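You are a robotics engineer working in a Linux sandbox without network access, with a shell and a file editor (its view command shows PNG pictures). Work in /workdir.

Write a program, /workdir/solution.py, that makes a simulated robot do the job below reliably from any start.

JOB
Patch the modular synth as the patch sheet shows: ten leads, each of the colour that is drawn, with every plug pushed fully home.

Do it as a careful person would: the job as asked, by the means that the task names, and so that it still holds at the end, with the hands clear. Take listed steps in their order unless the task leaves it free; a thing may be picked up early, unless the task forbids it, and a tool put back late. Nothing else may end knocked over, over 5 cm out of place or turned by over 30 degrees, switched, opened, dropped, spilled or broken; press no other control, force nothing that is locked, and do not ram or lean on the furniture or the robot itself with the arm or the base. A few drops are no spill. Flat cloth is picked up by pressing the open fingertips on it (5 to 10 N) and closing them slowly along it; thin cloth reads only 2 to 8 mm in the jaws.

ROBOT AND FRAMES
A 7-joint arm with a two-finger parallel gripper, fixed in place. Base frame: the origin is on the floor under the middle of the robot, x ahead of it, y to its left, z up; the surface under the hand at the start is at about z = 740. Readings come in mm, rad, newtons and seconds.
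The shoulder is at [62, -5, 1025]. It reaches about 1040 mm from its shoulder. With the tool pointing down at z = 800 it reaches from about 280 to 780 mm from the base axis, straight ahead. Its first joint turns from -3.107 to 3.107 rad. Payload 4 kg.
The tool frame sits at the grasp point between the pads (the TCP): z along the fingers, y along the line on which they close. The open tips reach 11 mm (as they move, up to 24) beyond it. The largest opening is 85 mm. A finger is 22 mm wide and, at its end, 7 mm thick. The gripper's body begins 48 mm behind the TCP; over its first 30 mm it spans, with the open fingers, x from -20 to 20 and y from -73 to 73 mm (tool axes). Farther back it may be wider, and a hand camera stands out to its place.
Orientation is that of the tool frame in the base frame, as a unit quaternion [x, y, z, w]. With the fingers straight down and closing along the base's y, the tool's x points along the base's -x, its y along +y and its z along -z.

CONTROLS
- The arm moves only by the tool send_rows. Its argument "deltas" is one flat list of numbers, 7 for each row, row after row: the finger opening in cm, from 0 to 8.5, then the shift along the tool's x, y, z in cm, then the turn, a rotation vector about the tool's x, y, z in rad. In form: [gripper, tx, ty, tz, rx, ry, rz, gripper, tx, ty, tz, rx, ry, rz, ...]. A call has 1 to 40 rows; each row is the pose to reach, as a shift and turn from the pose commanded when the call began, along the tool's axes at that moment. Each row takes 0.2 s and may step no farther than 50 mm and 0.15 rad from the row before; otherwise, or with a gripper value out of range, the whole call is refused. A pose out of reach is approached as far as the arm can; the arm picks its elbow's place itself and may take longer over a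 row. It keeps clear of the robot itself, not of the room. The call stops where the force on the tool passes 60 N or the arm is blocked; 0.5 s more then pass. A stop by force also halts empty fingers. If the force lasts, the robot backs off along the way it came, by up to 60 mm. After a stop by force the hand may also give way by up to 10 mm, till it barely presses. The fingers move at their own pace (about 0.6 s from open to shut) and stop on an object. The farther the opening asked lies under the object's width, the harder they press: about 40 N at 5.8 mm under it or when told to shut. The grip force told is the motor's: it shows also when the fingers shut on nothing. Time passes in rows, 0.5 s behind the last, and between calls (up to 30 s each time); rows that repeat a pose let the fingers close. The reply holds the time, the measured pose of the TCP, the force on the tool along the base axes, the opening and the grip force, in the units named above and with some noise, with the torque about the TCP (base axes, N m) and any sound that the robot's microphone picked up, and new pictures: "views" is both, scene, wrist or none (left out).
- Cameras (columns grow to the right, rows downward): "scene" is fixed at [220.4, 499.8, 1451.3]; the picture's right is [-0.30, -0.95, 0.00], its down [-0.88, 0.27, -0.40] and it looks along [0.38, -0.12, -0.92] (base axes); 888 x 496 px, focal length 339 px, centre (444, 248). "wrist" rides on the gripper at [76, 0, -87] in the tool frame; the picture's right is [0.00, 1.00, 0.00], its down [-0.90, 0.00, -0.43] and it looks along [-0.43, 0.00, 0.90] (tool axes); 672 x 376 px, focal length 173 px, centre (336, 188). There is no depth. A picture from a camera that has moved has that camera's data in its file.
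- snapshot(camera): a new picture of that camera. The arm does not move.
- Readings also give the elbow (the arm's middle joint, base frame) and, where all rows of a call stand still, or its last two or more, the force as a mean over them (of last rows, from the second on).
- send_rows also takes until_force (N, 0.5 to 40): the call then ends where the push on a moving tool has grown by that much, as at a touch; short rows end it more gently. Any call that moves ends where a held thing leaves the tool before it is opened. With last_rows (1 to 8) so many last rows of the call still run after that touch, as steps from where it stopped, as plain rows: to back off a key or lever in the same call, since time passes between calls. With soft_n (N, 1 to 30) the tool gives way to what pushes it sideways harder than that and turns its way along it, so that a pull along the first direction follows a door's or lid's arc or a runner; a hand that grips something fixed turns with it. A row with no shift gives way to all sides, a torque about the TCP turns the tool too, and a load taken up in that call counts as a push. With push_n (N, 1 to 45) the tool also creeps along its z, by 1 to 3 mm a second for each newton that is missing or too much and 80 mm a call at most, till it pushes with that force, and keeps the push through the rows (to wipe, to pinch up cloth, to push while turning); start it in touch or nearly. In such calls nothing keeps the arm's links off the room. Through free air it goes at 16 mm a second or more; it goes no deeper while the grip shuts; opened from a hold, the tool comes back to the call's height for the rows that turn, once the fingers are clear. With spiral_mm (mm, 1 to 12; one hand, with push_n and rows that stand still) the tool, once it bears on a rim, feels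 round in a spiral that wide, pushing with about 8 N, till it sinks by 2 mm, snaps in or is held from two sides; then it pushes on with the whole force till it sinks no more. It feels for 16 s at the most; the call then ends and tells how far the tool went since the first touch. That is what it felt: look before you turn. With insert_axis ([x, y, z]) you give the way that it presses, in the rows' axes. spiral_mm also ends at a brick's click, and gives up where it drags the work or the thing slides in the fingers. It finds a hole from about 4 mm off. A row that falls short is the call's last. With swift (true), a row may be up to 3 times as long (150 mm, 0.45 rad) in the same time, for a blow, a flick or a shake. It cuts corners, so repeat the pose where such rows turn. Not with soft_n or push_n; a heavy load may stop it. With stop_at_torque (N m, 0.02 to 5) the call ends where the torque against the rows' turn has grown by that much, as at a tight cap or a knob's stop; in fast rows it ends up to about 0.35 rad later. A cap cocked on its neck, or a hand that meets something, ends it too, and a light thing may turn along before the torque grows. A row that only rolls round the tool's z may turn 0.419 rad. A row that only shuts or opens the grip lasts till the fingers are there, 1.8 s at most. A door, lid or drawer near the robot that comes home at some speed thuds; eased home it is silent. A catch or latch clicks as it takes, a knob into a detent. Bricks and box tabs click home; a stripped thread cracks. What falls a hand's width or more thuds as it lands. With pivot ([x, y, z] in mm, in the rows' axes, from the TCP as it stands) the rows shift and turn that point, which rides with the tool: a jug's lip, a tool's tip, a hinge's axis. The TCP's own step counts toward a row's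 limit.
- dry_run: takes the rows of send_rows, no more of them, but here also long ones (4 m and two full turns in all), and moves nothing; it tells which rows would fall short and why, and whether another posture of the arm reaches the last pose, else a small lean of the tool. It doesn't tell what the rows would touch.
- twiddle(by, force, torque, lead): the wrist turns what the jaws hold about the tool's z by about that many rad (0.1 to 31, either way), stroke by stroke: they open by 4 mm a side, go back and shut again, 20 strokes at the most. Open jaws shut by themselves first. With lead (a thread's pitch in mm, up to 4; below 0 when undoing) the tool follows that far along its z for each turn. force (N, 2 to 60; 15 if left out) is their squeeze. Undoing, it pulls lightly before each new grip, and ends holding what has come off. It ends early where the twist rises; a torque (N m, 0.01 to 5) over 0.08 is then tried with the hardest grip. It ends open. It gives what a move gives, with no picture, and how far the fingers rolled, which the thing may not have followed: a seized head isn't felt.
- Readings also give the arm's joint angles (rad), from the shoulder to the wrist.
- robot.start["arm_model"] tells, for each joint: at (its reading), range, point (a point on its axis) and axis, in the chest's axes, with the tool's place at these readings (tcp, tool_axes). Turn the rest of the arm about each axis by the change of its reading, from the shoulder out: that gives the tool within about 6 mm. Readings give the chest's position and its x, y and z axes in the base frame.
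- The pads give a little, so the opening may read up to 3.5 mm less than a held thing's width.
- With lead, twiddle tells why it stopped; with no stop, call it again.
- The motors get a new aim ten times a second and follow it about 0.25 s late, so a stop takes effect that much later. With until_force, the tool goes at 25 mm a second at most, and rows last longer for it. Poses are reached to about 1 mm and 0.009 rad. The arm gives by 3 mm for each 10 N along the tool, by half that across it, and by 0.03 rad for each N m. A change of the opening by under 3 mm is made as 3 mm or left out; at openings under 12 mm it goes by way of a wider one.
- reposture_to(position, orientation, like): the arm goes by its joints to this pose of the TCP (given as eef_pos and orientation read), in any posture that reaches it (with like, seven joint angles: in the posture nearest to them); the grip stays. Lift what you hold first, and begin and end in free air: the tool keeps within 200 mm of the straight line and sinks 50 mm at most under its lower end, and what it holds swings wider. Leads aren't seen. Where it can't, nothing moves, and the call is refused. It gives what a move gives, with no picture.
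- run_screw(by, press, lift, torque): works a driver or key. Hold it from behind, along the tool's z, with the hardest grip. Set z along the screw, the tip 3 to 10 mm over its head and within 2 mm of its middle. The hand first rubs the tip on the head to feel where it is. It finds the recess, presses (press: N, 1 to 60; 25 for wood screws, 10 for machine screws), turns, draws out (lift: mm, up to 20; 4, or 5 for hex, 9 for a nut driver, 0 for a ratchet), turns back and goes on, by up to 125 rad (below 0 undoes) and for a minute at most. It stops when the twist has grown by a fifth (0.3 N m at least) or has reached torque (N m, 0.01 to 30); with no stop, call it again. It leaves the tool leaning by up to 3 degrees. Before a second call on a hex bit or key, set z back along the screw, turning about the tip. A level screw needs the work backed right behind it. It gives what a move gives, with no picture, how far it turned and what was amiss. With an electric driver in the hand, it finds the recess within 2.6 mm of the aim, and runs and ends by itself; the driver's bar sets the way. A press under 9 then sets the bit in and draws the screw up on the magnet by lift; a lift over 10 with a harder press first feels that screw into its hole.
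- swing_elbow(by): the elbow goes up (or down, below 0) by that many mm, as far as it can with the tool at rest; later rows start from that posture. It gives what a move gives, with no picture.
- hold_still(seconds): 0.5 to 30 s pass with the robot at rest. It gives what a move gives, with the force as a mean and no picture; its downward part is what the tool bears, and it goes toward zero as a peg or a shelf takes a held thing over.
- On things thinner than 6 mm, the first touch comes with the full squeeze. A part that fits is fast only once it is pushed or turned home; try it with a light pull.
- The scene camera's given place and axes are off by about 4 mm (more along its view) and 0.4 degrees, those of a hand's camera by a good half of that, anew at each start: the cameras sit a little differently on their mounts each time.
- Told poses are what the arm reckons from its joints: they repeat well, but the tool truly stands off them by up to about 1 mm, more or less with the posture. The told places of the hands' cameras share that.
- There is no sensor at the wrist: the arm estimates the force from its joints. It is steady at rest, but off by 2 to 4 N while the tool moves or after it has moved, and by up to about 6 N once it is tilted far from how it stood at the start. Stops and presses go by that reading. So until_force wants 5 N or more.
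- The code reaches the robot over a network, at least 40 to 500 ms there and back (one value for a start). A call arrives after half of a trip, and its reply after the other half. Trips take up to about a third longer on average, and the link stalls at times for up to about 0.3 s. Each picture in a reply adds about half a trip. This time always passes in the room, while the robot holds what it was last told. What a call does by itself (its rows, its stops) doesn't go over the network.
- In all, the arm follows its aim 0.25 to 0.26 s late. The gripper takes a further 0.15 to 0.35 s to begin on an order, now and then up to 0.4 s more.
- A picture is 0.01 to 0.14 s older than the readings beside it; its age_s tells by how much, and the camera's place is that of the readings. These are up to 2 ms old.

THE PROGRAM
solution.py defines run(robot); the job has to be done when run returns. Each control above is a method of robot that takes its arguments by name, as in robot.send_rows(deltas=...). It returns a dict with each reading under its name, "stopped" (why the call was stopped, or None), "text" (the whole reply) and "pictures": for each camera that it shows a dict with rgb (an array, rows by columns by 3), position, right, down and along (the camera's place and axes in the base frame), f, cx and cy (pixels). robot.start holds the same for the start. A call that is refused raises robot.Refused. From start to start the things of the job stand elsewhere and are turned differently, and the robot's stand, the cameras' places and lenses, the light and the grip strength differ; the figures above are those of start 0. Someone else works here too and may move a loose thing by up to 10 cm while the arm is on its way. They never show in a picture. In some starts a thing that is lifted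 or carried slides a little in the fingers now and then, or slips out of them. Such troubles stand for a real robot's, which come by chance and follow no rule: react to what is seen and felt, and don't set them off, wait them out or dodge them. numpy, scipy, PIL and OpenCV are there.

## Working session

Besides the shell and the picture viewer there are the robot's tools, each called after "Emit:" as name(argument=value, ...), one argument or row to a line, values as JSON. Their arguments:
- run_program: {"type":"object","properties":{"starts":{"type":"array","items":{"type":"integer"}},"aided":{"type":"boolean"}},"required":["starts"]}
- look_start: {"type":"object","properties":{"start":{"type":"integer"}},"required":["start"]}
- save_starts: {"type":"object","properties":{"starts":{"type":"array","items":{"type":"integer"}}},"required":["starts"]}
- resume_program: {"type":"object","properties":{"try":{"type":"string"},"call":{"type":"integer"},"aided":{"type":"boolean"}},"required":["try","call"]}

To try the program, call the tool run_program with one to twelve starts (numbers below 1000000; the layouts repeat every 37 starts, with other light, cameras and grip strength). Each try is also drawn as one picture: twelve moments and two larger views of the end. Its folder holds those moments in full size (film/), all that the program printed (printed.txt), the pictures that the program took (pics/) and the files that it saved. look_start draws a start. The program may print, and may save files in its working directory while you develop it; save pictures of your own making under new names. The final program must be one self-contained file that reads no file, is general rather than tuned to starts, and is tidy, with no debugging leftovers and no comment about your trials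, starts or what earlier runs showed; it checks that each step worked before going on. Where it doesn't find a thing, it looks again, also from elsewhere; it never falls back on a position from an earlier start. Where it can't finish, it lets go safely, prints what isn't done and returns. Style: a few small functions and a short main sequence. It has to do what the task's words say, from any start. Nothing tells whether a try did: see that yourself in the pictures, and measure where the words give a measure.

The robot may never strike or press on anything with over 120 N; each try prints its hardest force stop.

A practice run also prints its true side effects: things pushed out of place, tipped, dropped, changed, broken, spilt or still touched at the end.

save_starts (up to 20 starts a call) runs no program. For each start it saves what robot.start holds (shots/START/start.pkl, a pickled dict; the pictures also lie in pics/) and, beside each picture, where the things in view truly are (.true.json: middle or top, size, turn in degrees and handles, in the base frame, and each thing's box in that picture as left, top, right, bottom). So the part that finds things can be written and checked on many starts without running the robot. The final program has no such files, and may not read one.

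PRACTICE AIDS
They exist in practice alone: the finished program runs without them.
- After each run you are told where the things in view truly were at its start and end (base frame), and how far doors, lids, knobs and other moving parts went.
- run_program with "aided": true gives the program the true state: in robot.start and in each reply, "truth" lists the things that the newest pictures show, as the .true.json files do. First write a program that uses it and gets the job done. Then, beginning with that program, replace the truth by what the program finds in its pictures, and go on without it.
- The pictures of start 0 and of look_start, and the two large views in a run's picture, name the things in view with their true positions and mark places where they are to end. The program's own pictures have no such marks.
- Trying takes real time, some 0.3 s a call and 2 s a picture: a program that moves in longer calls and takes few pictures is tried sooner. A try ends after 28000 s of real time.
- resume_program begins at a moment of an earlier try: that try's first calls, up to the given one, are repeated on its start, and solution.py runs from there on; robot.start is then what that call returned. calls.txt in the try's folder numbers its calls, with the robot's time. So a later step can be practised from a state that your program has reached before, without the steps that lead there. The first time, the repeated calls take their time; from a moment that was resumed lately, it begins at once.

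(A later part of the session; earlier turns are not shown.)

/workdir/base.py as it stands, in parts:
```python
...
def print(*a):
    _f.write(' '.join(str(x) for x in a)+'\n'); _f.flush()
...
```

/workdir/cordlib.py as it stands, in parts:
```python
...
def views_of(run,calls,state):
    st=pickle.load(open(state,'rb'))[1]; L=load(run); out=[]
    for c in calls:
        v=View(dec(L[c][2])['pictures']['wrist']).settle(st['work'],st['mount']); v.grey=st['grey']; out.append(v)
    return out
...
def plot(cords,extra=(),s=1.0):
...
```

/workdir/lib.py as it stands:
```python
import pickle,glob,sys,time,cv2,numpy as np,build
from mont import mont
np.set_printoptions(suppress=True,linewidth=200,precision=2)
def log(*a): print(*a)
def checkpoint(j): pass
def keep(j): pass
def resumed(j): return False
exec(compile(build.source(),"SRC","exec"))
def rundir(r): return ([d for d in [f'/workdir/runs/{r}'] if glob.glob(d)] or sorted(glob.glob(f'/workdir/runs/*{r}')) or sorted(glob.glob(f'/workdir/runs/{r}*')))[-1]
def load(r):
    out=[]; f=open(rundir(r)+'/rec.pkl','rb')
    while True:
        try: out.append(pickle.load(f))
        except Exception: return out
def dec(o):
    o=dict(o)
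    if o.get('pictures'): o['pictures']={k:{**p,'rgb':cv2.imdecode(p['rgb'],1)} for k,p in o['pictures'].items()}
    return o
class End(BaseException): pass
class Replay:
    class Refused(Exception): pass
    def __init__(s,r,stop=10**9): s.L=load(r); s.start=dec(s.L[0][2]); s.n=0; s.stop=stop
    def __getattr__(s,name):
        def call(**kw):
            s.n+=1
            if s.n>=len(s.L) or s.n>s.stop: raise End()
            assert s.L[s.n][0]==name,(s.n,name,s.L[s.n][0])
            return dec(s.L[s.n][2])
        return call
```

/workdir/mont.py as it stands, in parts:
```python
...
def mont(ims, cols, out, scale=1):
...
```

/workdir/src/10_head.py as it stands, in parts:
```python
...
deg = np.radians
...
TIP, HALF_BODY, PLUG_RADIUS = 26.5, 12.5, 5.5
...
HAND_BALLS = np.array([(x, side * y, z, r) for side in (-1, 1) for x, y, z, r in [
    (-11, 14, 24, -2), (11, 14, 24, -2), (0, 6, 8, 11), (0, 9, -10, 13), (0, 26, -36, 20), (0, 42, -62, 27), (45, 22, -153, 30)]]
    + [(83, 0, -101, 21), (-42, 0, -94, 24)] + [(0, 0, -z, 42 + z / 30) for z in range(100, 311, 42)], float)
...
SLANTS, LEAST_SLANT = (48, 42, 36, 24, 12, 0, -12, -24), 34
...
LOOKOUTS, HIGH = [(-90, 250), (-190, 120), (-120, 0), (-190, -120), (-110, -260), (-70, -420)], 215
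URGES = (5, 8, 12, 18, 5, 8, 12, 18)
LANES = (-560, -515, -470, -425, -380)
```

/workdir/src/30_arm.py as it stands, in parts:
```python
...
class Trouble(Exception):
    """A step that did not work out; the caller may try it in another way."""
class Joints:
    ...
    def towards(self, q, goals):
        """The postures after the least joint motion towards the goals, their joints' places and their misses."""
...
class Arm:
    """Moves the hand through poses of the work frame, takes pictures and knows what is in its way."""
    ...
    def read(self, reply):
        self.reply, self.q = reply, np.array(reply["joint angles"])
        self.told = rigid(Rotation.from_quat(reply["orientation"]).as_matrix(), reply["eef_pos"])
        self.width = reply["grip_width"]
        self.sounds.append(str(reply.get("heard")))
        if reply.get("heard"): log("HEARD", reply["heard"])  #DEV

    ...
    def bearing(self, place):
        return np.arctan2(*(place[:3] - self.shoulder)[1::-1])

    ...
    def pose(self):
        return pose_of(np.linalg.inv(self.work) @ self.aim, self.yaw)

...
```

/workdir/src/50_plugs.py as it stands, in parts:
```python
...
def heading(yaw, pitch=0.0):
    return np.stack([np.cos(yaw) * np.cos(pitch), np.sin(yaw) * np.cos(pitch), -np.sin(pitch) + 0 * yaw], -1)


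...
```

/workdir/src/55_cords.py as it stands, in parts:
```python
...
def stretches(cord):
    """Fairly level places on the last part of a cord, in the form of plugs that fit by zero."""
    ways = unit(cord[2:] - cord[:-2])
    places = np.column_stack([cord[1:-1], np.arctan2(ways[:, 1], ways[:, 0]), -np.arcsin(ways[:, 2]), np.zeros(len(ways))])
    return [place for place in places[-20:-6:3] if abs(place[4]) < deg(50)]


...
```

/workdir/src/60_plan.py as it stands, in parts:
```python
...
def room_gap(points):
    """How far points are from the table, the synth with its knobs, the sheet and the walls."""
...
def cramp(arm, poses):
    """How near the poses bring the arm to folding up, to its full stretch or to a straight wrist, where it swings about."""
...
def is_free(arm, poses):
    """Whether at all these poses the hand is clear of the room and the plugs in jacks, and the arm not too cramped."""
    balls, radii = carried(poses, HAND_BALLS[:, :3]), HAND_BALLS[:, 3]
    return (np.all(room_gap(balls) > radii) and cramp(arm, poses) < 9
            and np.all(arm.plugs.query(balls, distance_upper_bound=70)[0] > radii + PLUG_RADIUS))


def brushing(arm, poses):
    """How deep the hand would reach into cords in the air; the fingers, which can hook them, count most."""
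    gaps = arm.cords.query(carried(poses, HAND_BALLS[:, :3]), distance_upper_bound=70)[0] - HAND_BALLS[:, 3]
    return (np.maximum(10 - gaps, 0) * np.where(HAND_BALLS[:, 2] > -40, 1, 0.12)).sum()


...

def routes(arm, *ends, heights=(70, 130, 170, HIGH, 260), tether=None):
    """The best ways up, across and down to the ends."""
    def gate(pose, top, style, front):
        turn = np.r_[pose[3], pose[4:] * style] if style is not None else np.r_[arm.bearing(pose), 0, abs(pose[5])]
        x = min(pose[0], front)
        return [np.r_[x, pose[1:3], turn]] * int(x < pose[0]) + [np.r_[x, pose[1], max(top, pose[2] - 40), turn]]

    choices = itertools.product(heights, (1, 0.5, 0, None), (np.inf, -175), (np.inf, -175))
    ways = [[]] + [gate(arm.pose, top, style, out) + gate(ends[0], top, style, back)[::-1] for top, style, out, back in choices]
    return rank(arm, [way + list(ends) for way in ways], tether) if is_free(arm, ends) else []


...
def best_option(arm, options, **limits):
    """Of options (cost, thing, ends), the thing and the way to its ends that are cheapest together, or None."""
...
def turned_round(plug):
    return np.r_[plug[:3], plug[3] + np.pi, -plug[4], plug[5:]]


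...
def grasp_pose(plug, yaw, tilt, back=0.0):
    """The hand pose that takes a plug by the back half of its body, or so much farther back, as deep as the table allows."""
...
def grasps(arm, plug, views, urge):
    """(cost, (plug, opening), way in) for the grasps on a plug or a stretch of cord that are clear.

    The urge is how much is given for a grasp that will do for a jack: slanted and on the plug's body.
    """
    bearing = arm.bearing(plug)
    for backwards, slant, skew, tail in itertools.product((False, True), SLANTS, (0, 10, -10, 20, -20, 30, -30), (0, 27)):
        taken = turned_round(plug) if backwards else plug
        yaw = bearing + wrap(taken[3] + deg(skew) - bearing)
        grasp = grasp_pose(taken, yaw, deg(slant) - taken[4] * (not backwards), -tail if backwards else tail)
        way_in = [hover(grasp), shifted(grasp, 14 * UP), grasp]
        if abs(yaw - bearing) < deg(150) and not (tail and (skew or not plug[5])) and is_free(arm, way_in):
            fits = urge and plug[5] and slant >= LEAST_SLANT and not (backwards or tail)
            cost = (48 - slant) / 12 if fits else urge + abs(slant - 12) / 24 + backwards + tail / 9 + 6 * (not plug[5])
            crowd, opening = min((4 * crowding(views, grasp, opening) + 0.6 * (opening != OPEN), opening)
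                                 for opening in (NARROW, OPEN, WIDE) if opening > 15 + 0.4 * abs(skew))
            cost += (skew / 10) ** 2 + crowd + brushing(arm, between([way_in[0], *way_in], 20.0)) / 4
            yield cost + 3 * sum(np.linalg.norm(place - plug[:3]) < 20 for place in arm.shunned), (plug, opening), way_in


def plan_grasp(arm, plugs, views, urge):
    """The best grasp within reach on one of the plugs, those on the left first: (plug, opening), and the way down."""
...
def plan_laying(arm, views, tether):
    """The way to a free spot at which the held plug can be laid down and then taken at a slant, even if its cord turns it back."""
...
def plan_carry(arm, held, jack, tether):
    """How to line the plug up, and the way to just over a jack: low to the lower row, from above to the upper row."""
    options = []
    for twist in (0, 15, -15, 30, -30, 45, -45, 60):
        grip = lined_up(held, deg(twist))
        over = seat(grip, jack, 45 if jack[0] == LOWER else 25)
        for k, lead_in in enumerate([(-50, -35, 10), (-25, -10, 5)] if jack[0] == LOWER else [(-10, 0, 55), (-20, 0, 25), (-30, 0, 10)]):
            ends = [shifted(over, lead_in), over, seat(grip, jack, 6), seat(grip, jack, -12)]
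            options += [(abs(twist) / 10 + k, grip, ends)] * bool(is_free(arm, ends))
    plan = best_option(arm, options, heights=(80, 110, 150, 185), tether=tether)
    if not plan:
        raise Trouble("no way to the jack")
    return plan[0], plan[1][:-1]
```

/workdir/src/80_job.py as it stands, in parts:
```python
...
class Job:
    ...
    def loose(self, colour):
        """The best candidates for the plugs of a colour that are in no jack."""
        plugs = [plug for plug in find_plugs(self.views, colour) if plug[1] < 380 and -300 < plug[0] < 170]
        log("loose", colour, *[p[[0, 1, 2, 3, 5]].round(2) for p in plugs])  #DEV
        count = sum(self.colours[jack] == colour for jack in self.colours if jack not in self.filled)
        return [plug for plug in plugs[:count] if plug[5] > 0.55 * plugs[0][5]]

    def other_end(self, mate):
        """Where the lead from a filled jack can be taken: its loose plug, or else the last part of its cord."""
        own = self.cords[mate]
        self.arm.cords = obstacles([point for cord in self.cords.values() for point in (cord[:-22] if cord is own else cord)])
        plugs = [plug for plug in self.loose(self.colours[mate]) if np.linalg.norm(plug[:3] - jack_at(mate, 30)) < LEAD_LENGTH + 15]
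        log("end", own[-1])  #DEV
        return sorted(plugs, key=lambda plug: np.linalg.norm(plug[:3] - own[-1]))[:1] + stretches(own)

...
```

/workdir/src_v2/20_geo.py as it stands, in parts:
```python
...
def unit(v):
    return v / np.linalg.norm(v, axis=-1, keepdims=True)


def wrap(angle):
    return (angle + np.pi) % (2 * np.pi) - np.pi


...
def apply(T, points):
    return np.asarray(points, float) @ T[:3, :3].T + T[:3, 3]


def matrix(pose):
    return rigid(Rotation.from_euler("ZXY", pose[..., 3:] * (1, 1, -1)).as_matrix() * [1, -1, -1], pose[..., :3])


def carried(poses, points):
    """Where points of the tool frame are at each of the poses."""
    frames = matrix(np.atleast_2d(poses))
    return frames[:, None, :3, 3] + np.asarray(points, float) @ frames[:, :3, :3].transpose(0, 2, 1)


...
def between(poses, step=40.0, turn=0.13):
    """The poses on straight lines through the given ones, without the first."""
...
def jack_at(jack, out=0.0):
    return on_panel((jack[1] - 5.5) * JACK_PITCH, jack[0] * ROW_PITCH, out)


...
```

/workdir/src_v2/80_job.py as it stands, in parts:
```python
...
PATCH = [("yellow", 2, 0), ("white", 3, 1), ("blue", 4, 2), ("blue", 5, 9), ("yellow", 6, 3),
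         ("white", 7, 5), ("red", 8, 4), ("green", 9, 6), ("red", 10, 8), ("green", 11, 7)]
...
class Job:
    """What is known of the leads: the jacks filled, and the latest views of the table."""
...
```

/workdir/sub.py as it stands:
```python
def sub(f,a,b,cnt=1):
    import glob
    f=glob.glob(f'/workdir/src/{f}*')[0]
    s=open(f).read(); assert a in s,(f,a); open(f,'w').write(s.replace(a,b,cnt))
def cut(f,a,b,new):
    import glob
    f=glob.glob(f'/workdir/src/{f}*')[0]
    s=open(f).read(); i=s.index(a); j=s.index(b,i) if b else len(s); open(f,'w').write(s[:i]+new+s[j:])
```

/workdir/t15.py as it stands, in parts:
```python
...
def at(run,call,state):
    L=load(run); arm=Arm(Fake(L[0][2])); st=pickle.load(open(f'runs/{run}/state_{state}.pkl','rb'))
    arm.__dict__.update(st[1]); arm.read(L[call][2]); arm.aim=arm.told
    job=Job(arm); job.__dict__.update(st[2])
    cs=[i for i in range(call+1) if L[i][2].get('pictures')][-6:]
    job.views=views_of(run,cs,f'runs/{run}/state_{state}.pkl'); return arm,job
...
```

```bash
cd /workdir; python3 - <<'E'
from sub import *
sub('60','''    bearing = arm.bearing(plug)
    for backwards, slant, skew, tail in itertools.product((False, True), SLANTS, (0, 10, -10, 20, -20, 30, -30), (0, 27)):''','''    bearing, holds = arm.bearing(plug), [(skew, 0) for skew in range(-30, 31, 10)] + [(0, 27)] if plug[5] else [(0, 0)]
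    for backwards, slant, (skew, tail) in itertools.product((False, True), SLANTS, holds):''')
sub('60','and not (tail and (skew or not plug[5])) and','and')
E
cat > rp.py <<'E'
from cordlib import *
import re,lib
class Fake:
    class Refused(Exception): pass
    def __init__(s,st): s.start=st
    def dry_run(s,deltas): return {}
def at(run,state):
    """arm and job at a STEP; dry runs always pass"""
    L=load(run); st=pickle.load(open(f'runs/{run}/state_{state}.pkl','rb')); arm=Arm(Fake({**st[0],**L[0][2]}))
    arm.__dict__.update(st[1]); k=max(i for i in range(state+1) if L[i][0]!='dry_run'); arm.read(L[k][2])
    job=Job(arm,PATCH); job.__dict__.update(st[2]); job.filled=set(job.filled)
    cs=[i for i in range(state+1) if L[i][2].get('pictures')][-6:]
    job.views=[v for v in views_of(run,cs,f'runs/{run}/state_{state}.pkl') if v.place[2,3]>270]
    m=re.search(rf'\[{state} .*STEP (\w+) \((\d), (\d+)\)',open(f'runs/{run}/dbg.txt').read())
    return arm,job,m[1],(int(m[2]),int(m[3]))
def replay(run,state):
    """the same, on a robot that repeats the recorded replies"""
    arm,job,c,j=at(run,state); L=load(run)
    class R(Fake):
        n=state
        def __getattr__(s,name):
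            def call(**kw):
                R.n+=1
                while L[R.n][0]=='dry_run': R.n+=1
                assert L[R.n][0]==name,(R.n,name,L[R.n][0]); return dec(L[R.n][2])
            return call
    arm.robot=R(None); return arm,job,c,j
def why(arm,poses):
    balls, radii = carried(poses, HAND_BALLS[:, :3]), HAND_BALLS[:, 3]
    g=room_gap(balls)-radii; p=arm.plugs.query(balls, distance_upper_bound=70)[0]-radii-PLUG_RADIUS
    return f'room {g.min():.1f} {HAND_BALLS[g.min(0).argmin()]} plugs {p.min():.1f} {HAND_BALLS[p.min(0).argmin()]} cramp {cramp(arm,poses):.1f} brush {brushing(arm,poses):.0f}'
def pretend(arm,plug,path):
    """moves the model arm along the path and lets it hold the plug"""
    q=arm.q[None]
    for p in between([arm.pose,*path,path[-3]]): q=arm.joints.towards(q,arm.work@matrix(p[None]))[0]
    to=np.linalg.inv(matrix(path[-1])); ax=unit((to[:3,:3]@heading(*plug[3:5]))*(1,0,1)); arm.held=(apply(to,plug[:3])*(1,0,1),ax)
    arm.q=q[0]; arm.aim=arm.told=arm.work@matrix(path[-3]); arm.yaw=path[-3][3]
def D(p): return np.r_[p[:3],np.degrees(p[3:])].round()
def think(run,state,urge):
    arm,job,col,jack=at(run,state); mate=job.mates[jack]; t=time.time()
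    c=job.other_end(mate) if mate in job.filled else job.loose(col)
    try:
        (plug,op),path=plan_grasp(arm,c,job.views,urge)
        print(run,state,col,jack,'urge',urge,'plug',plug,op,'grasp',D(path[-1]),why(arm,path[-3:]),round(time.time()-t))
        pretend(arm,plug,path); tether=np.r_[jack_at(mate,30),250 if plug[5] else 180] if mate in job.filled else None; t=time.time()
        if arm.held[1][0]>0 and arm.held[1][2]>0.55 and plug[5] and arm.held[0][2]<30:
            grip,path=plan_carry(arm,arm.held,jack,tether); print('   carry',D(path[-1]),len(path),why(arm,between([arm.pose,*path])),round(time.time()-t))
        else: print('   lay',D(plan_laying(arm,job.views,tether)[-1]),round(time.time()-t))
    except Trouble as e: print(run,state,'TROUBLE',e)
E
cat > t35.py <<'E'
from rp import *
lib.log=lambda *a:None
for a in (('018_start12',693,5),('018_start12',236,5),('018_start1',1013,5),('018_start1',1048,8),('018_start1',1162,5),('018_start0',1067,5),('018_start0',1099,8),('018_start3',1308,5),('018_start3',1492,5),('018_start8',1184,5),('018_start8',1289,8),('018_start8',1110,5)): think(*a)
E
python3 t35.py
```

```text
018_start12 693 blue (1, 2) urge 5 plug [-74.25  65.35  18.89  -0.74   0.07   0.  ] 22.0 grasp [-83.  73.  31. -43.   0.  44.] room 8.5 [-11. -14.  24.  -2.] plugs 42.6 [  0. -26. -36.  20.] cramp 3.4 brush 75 2
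   lay [-70. -97.  25. -90.   0.  48.] 4
018_start12 236 yellow (0, 2) urge 5 plug [-67.28  48.81   6.78  -0.07  -0.01   0.45] 22.0 grasp [-67.  49.  25.  -4.   0.   1.] room 2.7 [-11. -14.  24.  -2.] plugs inf [-11. -14.  24.  -2.] cramp 0.0 brush 0 1
   lay [-70. -31.  24. -90.   0.   0.] 4
018_start1 1013 blue (1, 9) urge 5 plug [-100.37  -64.91    7.31   -1.93   -0.09    0.48] 22.0 grasp [-104.  -77.   26.   79.    0.   36.] room 2.5 [-11. -14.  24.  -2.] plugs 24.5 [  0.  42. -62.  27.] cramp 0.0 brush 0 2
   lay [-190. -131.   26.   90.    0.   41.] 2
018_start1 1048 blue (1, 9) urge 8 plug [-134.53  -92.86    6.86   -2.01   -0.05    0.5 ] 22.0 grasp [-132.  -88.   27. -115.    0.   15.] room 2.5 [-11. -14.  24.  -2.] plugs inf [-11. -14.  24.  -2.] cramp 0.0 brush 2 2
   lay [-149. -176.   26. -105.    0.   12.] 2
018_start1 1162 blue (1, 9) urge 5 plug [-86.17  34.94  11.1   -0.74  -0.04   0.  ] 16.0 grasp [-95.  43.  24. -42.   0.  50.] room 2.5 [-11. -14.  24.  -2.] plugs 59.8 [ 11. -14.  24.  -2.] cramp 0.0 brush 55 1
   lay [-176.   34.   25.  -60.    0.   48.] 2
018_start0 1067 blue (1, 9) urge 5 plug [-130.51 -130.08    7.75   -1.55    0.18    0.43] 22.0 grasp [-131. -129.   26.  -89.    0.    2.] room 3.9 [-11. -14.  24.  -2.] plugs inf [-11. -14.  24.  -2.] cramp 0.0 brush 0 2
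   lay [-190. -144.   26.  -90.    0.   12.] 3
018_start0 1099 blue (1, 9) urge 8 plug [-141.22 -147.32    6.8    -1.65    0.13    0.44] 22.0 grasp [-141. -137.   27.  -84.    0.   28.] room 2.5 [-11. -14.  24.  -2.] plugs inf [-11. -14.  24.  -2.] cramp 0.0 brush 2 2
   carry [  7. -92. 123.  35. -30. -19.] 3 room 15.0 [11. 14. 24. -2.] plugs 29.4 [-11. -14.  24.  -2.] cramp 0.0 brush 3 0
018_start3 1308 red (1, 8) urge 5 plug [ -78.57 -234.44    6.62   -1.46    0.04    0.74] 22.0 grasp [ -80. -222.   27.  -84.    0.   34.] room 2.5 [-11. -14.  24.  -2.] plugs 23.4 [  0. -42. -62.  27.] cramp 0.0 brush 5 3
   carry [ 11. -75. 127.   0.   0.  -9.] 3 room 16.6 [ 0. -6.  8. 11.] plugs 13.8 [11. 14. 24. -2.] cramp 0.0 brush 154 1
018_start3 1492 red (1, 8) urge 5 plug [-101.82 -108.28   13.21   -0.4     0.27    0.  ] 22.0 grasp [-102. -108.   26.  -23.    0.   -4.] room 3.0 [ 11. -14.  24.  -2.] plugs 28.2 [  83.    0. -101.   21.] cramp 0.0 brush 73 3
   lay [ -70. -287.   26.  -90.    0.   12.] 3
018_start8 1184 blue (1, 9) urge 5 plug [-142.18  -97.47    9.21   -1.64    0.29    0.52] 22.0 grasp [-141.  -90.   30. -104.    0.   20.] room 5.4 [-11. -14.  24.  -2.] plugs inf [-11. -14.  24.  -2.] cramp 0.2 brush 4 2
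   carry [  10. -105.  126.    0.    0.   -9.] 3 room 17.5 [ 0. -6.  8. 11.] plugs 37.2 [-11. -14.  24.  -2.] cramp 0.0 brush 0 0
018_start8 1289 blue (1, 9) urge 8 plug [-124.05 -108.95    7.13   -1.57    0.13    0.53] 22.0 grasp [-124. -115.   27.  -90.    0.  -19.] room 2.5 [11. 14. 24. -2.] plugs inf [-11. -14.  24.  -2.] cramp 0.0 brush 0 3
   lay [-130. -191.   26.  -90.    0.  -12.] 3
018_start8 1110 green (1, 6) urge 5 plug [-180.9  -311.41    9.39   -1.94    0.33    0.58] 22.0 grasp [-177. -302.   30. -111.    0.   29.] room 5.4 [-11. -14.  24.  -2.] plugs inf [-11. -14.  24.  -2.] cramp 0.1 brush 0 2
   carry [  6. -15. 127.   0.   0.   3.] 5 room 19.8 [ 0. -6.  8. 11.] plugs 14.4 [ 11. -14.  24.  -2.] cramp 0.0 brush 2 0
```

```bash
cd /workdir; cat > t36.py <<'E'
from rp import *
lib.log=lambda *a:None
ims=[]
for run,st,urge in (('018_start1',1013,5),('018_start1',1048,8),('018_start0',1067,5),('018_start8',1289,8),('018_start12',693,5)):
    arm,job,col,jack=at(run,st); c=job.other_end(job.mates[jack])
    o=sorted((x for p in c for x in grasps(arm,p,job.views,50)),key=lambda x:x[0])
    print(run,st,c[0])
    for cost,(p,op),w in o[:5]: print('  ',round(cost,1),p[5].round(1),op,D(w[-1]),why(arm,between([w[0],*w],20.)))
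    cords={}
    for j,cd in job.cords.items(): cords.setdefault(job.colours[j],[]).extend(cd)
    ims.append(plot(cords,[p[:3] for p in c],0.8))
mont(ims,2,'v/a.png',1)
E
python3 t36.py
```

```text
018_start1 1013 [-100.37  -64.91    7.31   -1.93   -0.09    0.48]
   46.2 0.5 22.0 [ -97.  -51.   26. -101.    0.   41.] room 2.5 [-11. -14.  24.  -2.] plugs 0.4 [  0. -42. -62.  27.] cramp 0.0 brush 177
   47.8 0.5 28.0 [-98. -51.  26. -91.   0.  41.] room 2.5 [-11. -14.  24.  -2.] plugs 8.0 [  0. -42. -62.  27.] cramp 0.0 brush 166
   48.9 0.5 28.0 [-99. -51.  26. -81.   0.  41.] room 2.5 [-11. -14.  24.  -2.] plugs 17.9 [  0. -42. -62.  27.] cramp 0.0 brush 146
   49.5 0.5 28.0 [-100.  -49.   25.  -81.    0.   47.] room 2.5 [-11. -14.  24.  -2.] plugs 19.0 [  0. -42. -62.  27.] cramp 0.0 brush 150
   49.9 0.5 28.0 [-98. -49.  25. -91.   0.  47.] room 2.5 [-11. -14.  24.  -2.] plugs 8.7 [  0. -42. -62.  27.] cramp 0.0 brush 177
018_start1 1048 [-134.53  -92.86    6.86   -2.01   -0.05    0.5 ]
   18.7 0.5 22.0 [-130.  -80.   26. -105.    0.   39.] room 2.5 [-11. -14.  24.  -2.] plugs 31.9 [  0. -42. -62.  27.] cramp 0.0 brush 67
   19.8 0.5 28.0 [-131.  -80.   26.  -95.    0.   39.] room 2.5 [-11. -14.  24.  -2.] plugs inf [-11. -14.  24.  -2.] cramp 0.0 brush 54
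   22.3 0.5 22.0 [-129.  -78.   25. -105.    0.   45.] room 2.5 [-11. -14.  24.  -2.] plugs 29.3 [  0. -42. -62.  27.] cramp 0.0 brush 83
   22.8 0.5 28.0 [-132.  -80.   26.  -85.    0.   39.] room 2.5 [-11.  14.  24.  -2.] plugs inf [-11. -14.  24.  -2.] cramp 0.0 brush 42
   23.8 0.5 28.0 [-131.  -78.   25.  -95.    0.   45.] room 2.5 [-11. -14.  24.  -2.] plugs inf [-11. -14.  24.  -2.] cramp 0.0 brush 73
018_start0 1067 [-130.51 -130.08    7.75   -1.55    0.18    0.43]
   6.3 0.4 22.0 [-131. -120.   27.  -79.    0.   26.] room 2.9 [-11. -14.  24.  -2.] plugs inf [-11. -14.  24.  -2.] cramp 0.0 brush 17
   6.8 0.4 22.0 [-131. -120.   27.  -89.    0.   26.] room 2.9 [-11. -14.  24.  -2.] plugs inf [-11. -14.  24.  -2.] cramp 0.0 brush 23
   8.8 0.4 28.0 [-132. -121.   27.  -69.    0.   26.] room 2.9 [-11. -14.  24.  -2.] plugs inf [-11. -14.  24.  -2.] cramp 0.0 brush 11
   8.8 0.4 28.0 [-133. -117.   26.  -69.    0.   38.] room 2.5 [-11.  14.  24.  -2.] plugs inf [-11. -14.  24.  -2.] cramp 0.0 brush 15
   8.9 0.4 22.0 [-130. -120.   27.  -99.    0.   26.] room 2.9 [-11. -14.  24.  -2.] plugs inf [-11. -14.  24.  -2.] cramp 0.0 brush 28
018_start8 1289 [-124.05 -108.95    7.13   -1.57    0.13    0.53]
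   13.8 0.5 22.0 [-123.  -98.   27. -100.    0.   29.] room 2.5 [-11. -14.  24.  -2.] plugs 30.4 [  0. -42. -62.  27.] cramp 0.0 brush 47
   14.3 0.5 22.0 [-124.  -98.   27.  -90.    0.   29.] room 2.5 [-11. -14.  24.  -2.] plugs 35.8 [  0. -42. -62.  27.] cramp 0.2 brush 53
   14.9 0.5 28.0 [-123.  -99.   27. -110.    0.   29.] room 2.5 [-11. -14.  24.  -2.] plugs 27.5 [  0. -42. -62.  27.] cramp 0.0 brush 35
   15.0 0.5 22.0 [-125.  -98.   27.  -80.    0.   29.] room 2.5 [-11. -14.  24.  -2.] plugs inf [-11. -14.  24.  -2.] cramp 2.4 brush 52
   18.0 0.5 28.0 [-125.  -99.   27.  -70.    0.   29.] room 2.5 [-11. -14.  24.  -2.] plugs inf [-11. -14.  24.  -2.] cramp 7.2 brush 48
018_start12 693 [-25.95   1.72   8.53  -1.15   0.25   0.54]
   82.4 0.0 22.0 [-96.  82.  34. -36.   0.  38.] room 10.3 [-11. -14.  24.  -2.] plugs 58.6 [ 11. -14.  24.  -2.] cramp 7.9 brush 100
   84.9 0.0 22.0 [-83.  73.  31. -43.   0.  44.] room 8.5 [-11. -14.  24.  -2.] plugs 42.6 [  0. -26. -36.  20.] cramp 3.4 brush 110
   86.6 0.0 22.0 [-95.  81.  34. -36.   0.  32.] room 10.1 [-11. -14.  24.  -2.] plugs 59.7 [ 11. -14.  24.  -2.] cramp 5.0 brush 117
   89.7 0.0 22.0 [-94.  81.  34. -36.   0.  26.] room 10.1 [-11. -14.  24.  -2.] plugs 60.3 [ 11. -14.  24.  -2.] cramp 5.1 brush 131
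   90.3 0.0 22.0 [-82.  72.  32. -43.   0.  38.] room 8.2 [-11. -14.  24.  -2.] plugs 39.7 [  0. -26. -36.  20.] cramp 2.5 brush 132
```

View /workdir/v/a.png

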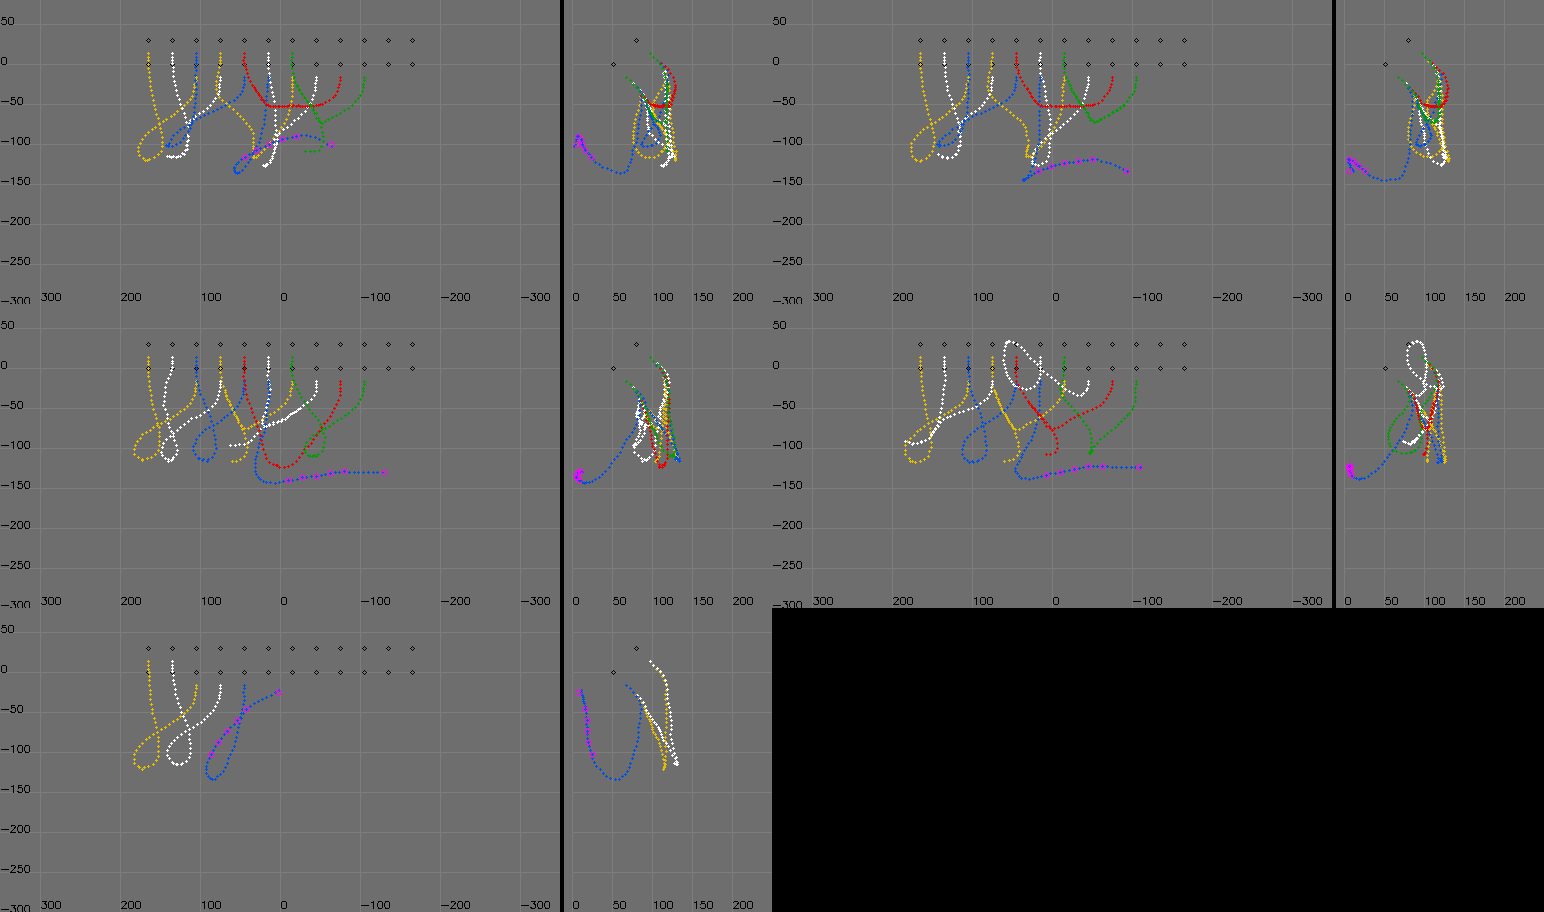

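```bash
cd /workdir; python3 - <<'E'
from sub import *
sub('60','''    bearing, holds = arm.bearing(plug), [(skew, 0) for skew in range(-30, 31, 10)] + [(0, 27)] if plug[5] else [(0, 0)]
''','''    bearing, askew = arm.bearing(plug), [(skew, 27 * bool(plug[5])) for skew in range(-40, 41, 20)]
    holds = askew + [(skew, 0) for skew in range(-30, 31, 10) if plug[5]]
''')
cut('60','        taken = turned_round(plug) if backwards','        way_in = [hover','''        taken, thin = turned_round(plug) if backwards else plug, tail or not plug[5]
        yaw = bearing + wrap(taken[3] + deg(skew) - bearing)
        grasp = grasp_pose(taken, yaw, deg(slant) - taken[4] * (not backwards), -tail if backwards else tail)
''')
sub('60','fits = urge and plug[5] and slant >= LEAST_SLANT and not (backwards or tail)','fits = urge and slant >= LEAST_SLANT and not (backwards or thin)')
sub('60','if opening > 15 + 0.4 * abs(skew))','if opening > (10 if thin else 15) + 0.4 * abs(skew))')
sub('60','cost += (skew / 10) ** 2 + crowd','cost += (skew / (20 if thin else 10)) ** 2 + crowd')
sub('55','places[-20:-6:3]','places[-20:-7:2]')
sub('10','URGES = (5, 8, 12, 18, 5, 8, 12, 18)','URGES = (5, 12, 24, 8, 24, 40, 8, 40)')
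sub('60','''def routes(arm, *ends, heights=(70, 130, 170, HIGH, 260), tether=None):
    """The best ways up, across and down to the ends."""''','''def routes(arm, *ends, heights=(70, 130, 170, HIGH, 260), fronts=(np.inf, -175), tether=None):
    """The best ways out to one of the fronts (x), up, across and down to the ends."""''')
sub('60','''(1, 0.5, 0, None), (np.inf, -175), (np.inf, -175))
    ways = [[]] + [gate(arm.pose, top, style, out) + gate(ends[0], top, style, back)[::-1] for top, style, out, back in choices]
''','''(1, 0.5, 0, None), fronts, fronts)
    ways = [gate(arm.pose, top, style, out) + gate(ends[0], top, style, back)[::-1] for top, style, out, back in choices]
    ways += [[]] * (np.inf in fronts)
''')
sub('60','''    plan = best_option(arm, options, heights=(80, 110, 150, 185), tether=tether)
    if not plan:
        raise Trouble("no way to the jack")
    return plan[0], plan[1][:-1]''','''    trailing = tether is None and arm.pose[1] < jack_at(jack)[1] - 150
    for fronts in [(-175,), (-145,)] * int(trailing) + [(np.inf, -175)]:
        plan = best_option(arm, options, heights=(80, 110, 150, 185), fronts=fronts, tether=tether)
        if plan:
            return plan[0], plan[1][:-1]
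    raise Trouble("no way to the jack")''')
sub('60','''    """How to line the plug up, and the way to just over a jack: low to the lower row, from above to the upper row."""''','''    """How to line the plug up, and the way to just over a jack: low to the lower row, from above to the upper row.

    A lead whose other end is loose goes well in front of the synth, so that this end comes to lie in the open.
    """''')
sub('60','''        if abs(yaw - bearing) < deg(150) and is_free(arm, way_in):''','''        if abs(yaw - bearing) < deg(150) and is_free(arm, way_in):''')
E
cat > t35.py <<'E'
from rp import *
lib.log=lambda *a:None
for a in (('018_start12',693,5),('018_start12',645,5),('018_start1',1048,24),('018_start1',1162,5),('018_start3',1492,5),('018_start3',1259,5),('018_start0',587,5),('018_start0',204,5)): think(*a)
E
python3 t35.py; free -m; nproc
```

```text
018_start12 693 blue (1, 2) urge 5 plug [-83.35  73.07  19.42  -0.64   0.06   0.  ] 22.0 grasp [-91.  81.  32. -57.   0.  45.] room 9.0 [-11. -14.  24.  -2.] plugs 43.6 [  0. -26. -36.  20.] cramp 0.0 brush 87 4
   lay [-110.  -84.   25.  -90.    0.   48.] 3
018_start12 645 blue (0, 4) urge 5 plug [-195.93 -357.69    5.43   -2.85    0.07    0.5 ] 22.0 grasp [-181. -353.   25. -163.    0.   44.] room 2.5 [-11. -14.  24.  -2.] plugs inf [-11. -14.  24.  -2.] cramp 0.0 brush 0 3
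   carry [-22.  45. 100.   0.   0.   3.] 7 room 26.1 [ 11. -14.  24.  -2.] plugs 16.0 [ 11. -14.  24.  -2.] cramp 0.0 brush 0 0
018_start1 1048 blue (1, 9) urge 24 plug [-134.53  -92.86    6.86   -2.01   -0.05    0.5 ] 22.0 grasp [-130.  -80.   26. -105.    0.   39.] room 2.5 [-11. -14.  24.  -2.] plugs 31.9 [  0. -42. -62.  27.] cramp 0.0 brush 39 3
   carry [  12. -105.  127.    0.    0.   -9.] 5 room 16.2 [ 0. -6.  8. 11.] plugs 39.2 [-11. -14.  24.  -2.] cramp 0.0 brush 0 0
018_start1 1162 blue (1, 9) urge 5 plug [-95.53  42.39  11.43  -0.61   0.14   0.  ] 22.0 grasp [-103.   47.   27.  -35.    0.   34.] room 2.5 [-11. -14.  24.  -2.] plugs inf [-11. -14.  24.  -2.] cramp 0.0 brush 57 2
   lay [-176.   49.   26.  -60.    0.   42.] 2
018_start3 1492 red (1, 8) urge 5 plug [ -49.6  -155.26    7.5    -0.85   -0.13    0.  ] 28.0 grasp [ -47. -158.   26.   91.    0.   12.] room 1.5 [  0.  42. -62.  27.] plugs 5.1 [  0.  26. -36.  20.] cramp 0.0 brush 0 3
   lay [ -69. -292.   27.  105.    0.   22.] 2
018_start3 1259 red (0, 10) urge 5 plug [-170.02 -473.39    9.41   -2.72    0.31    0.77] 22.0 grasp [-160. -469.   29. -156.    0.   30.] room 5.1 [-11. -14.  24.  -2.] plugs inf [-11. -14.  24.  -2.] cramp 0.0 brush 0 3
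   carry [ -24. -135.   97.    0.    0.    3.] 7 room 25.8 [ 11. -14.  24.  -2.] plugs 14.4 [ 11. -14.  24.  -2.] cramp 0.0 brush 12 0
018_start0 587 yellow (0, 6) urge 5 plug [  80.3  -424.68    7.88   -0.3     0.17    0.58] 22.0 grasp [  69. -421.   27.  -17.    0.   32.] room 2.7 [-11. -14.  24.  -2.] plugs inf [-11. -14.  24.  -2.] cramp 0.0 brush 0 2
   carry [-22. -15.  97.   0.   0.  -3.] 7 room 25.1 [ 11. -14.  24.  -2.] plugs 13.7 [ 11. -14.  24.  -2.] cramp 0.0 brush 0 0
018_start0 204 yellow (0, 2) urge 5 plug [-116.41   38.75    6.7     0.03   -0.02    0.42] 22.0 grasp [-117.   39.   25.    2.    0.    1.] room 2.5 [-11. -14.  24.  -2.] plugs inf [-11. -14.  24.  -2.] cramp 0.0 brush 0 2
   lay [-90.  59.  24. -30.   0.  -0.] 5
               total        used        free      shared  buff/cache   available
Mem:            3984         385        2975          13         859        3599
Swap:              0           0           0
2
```

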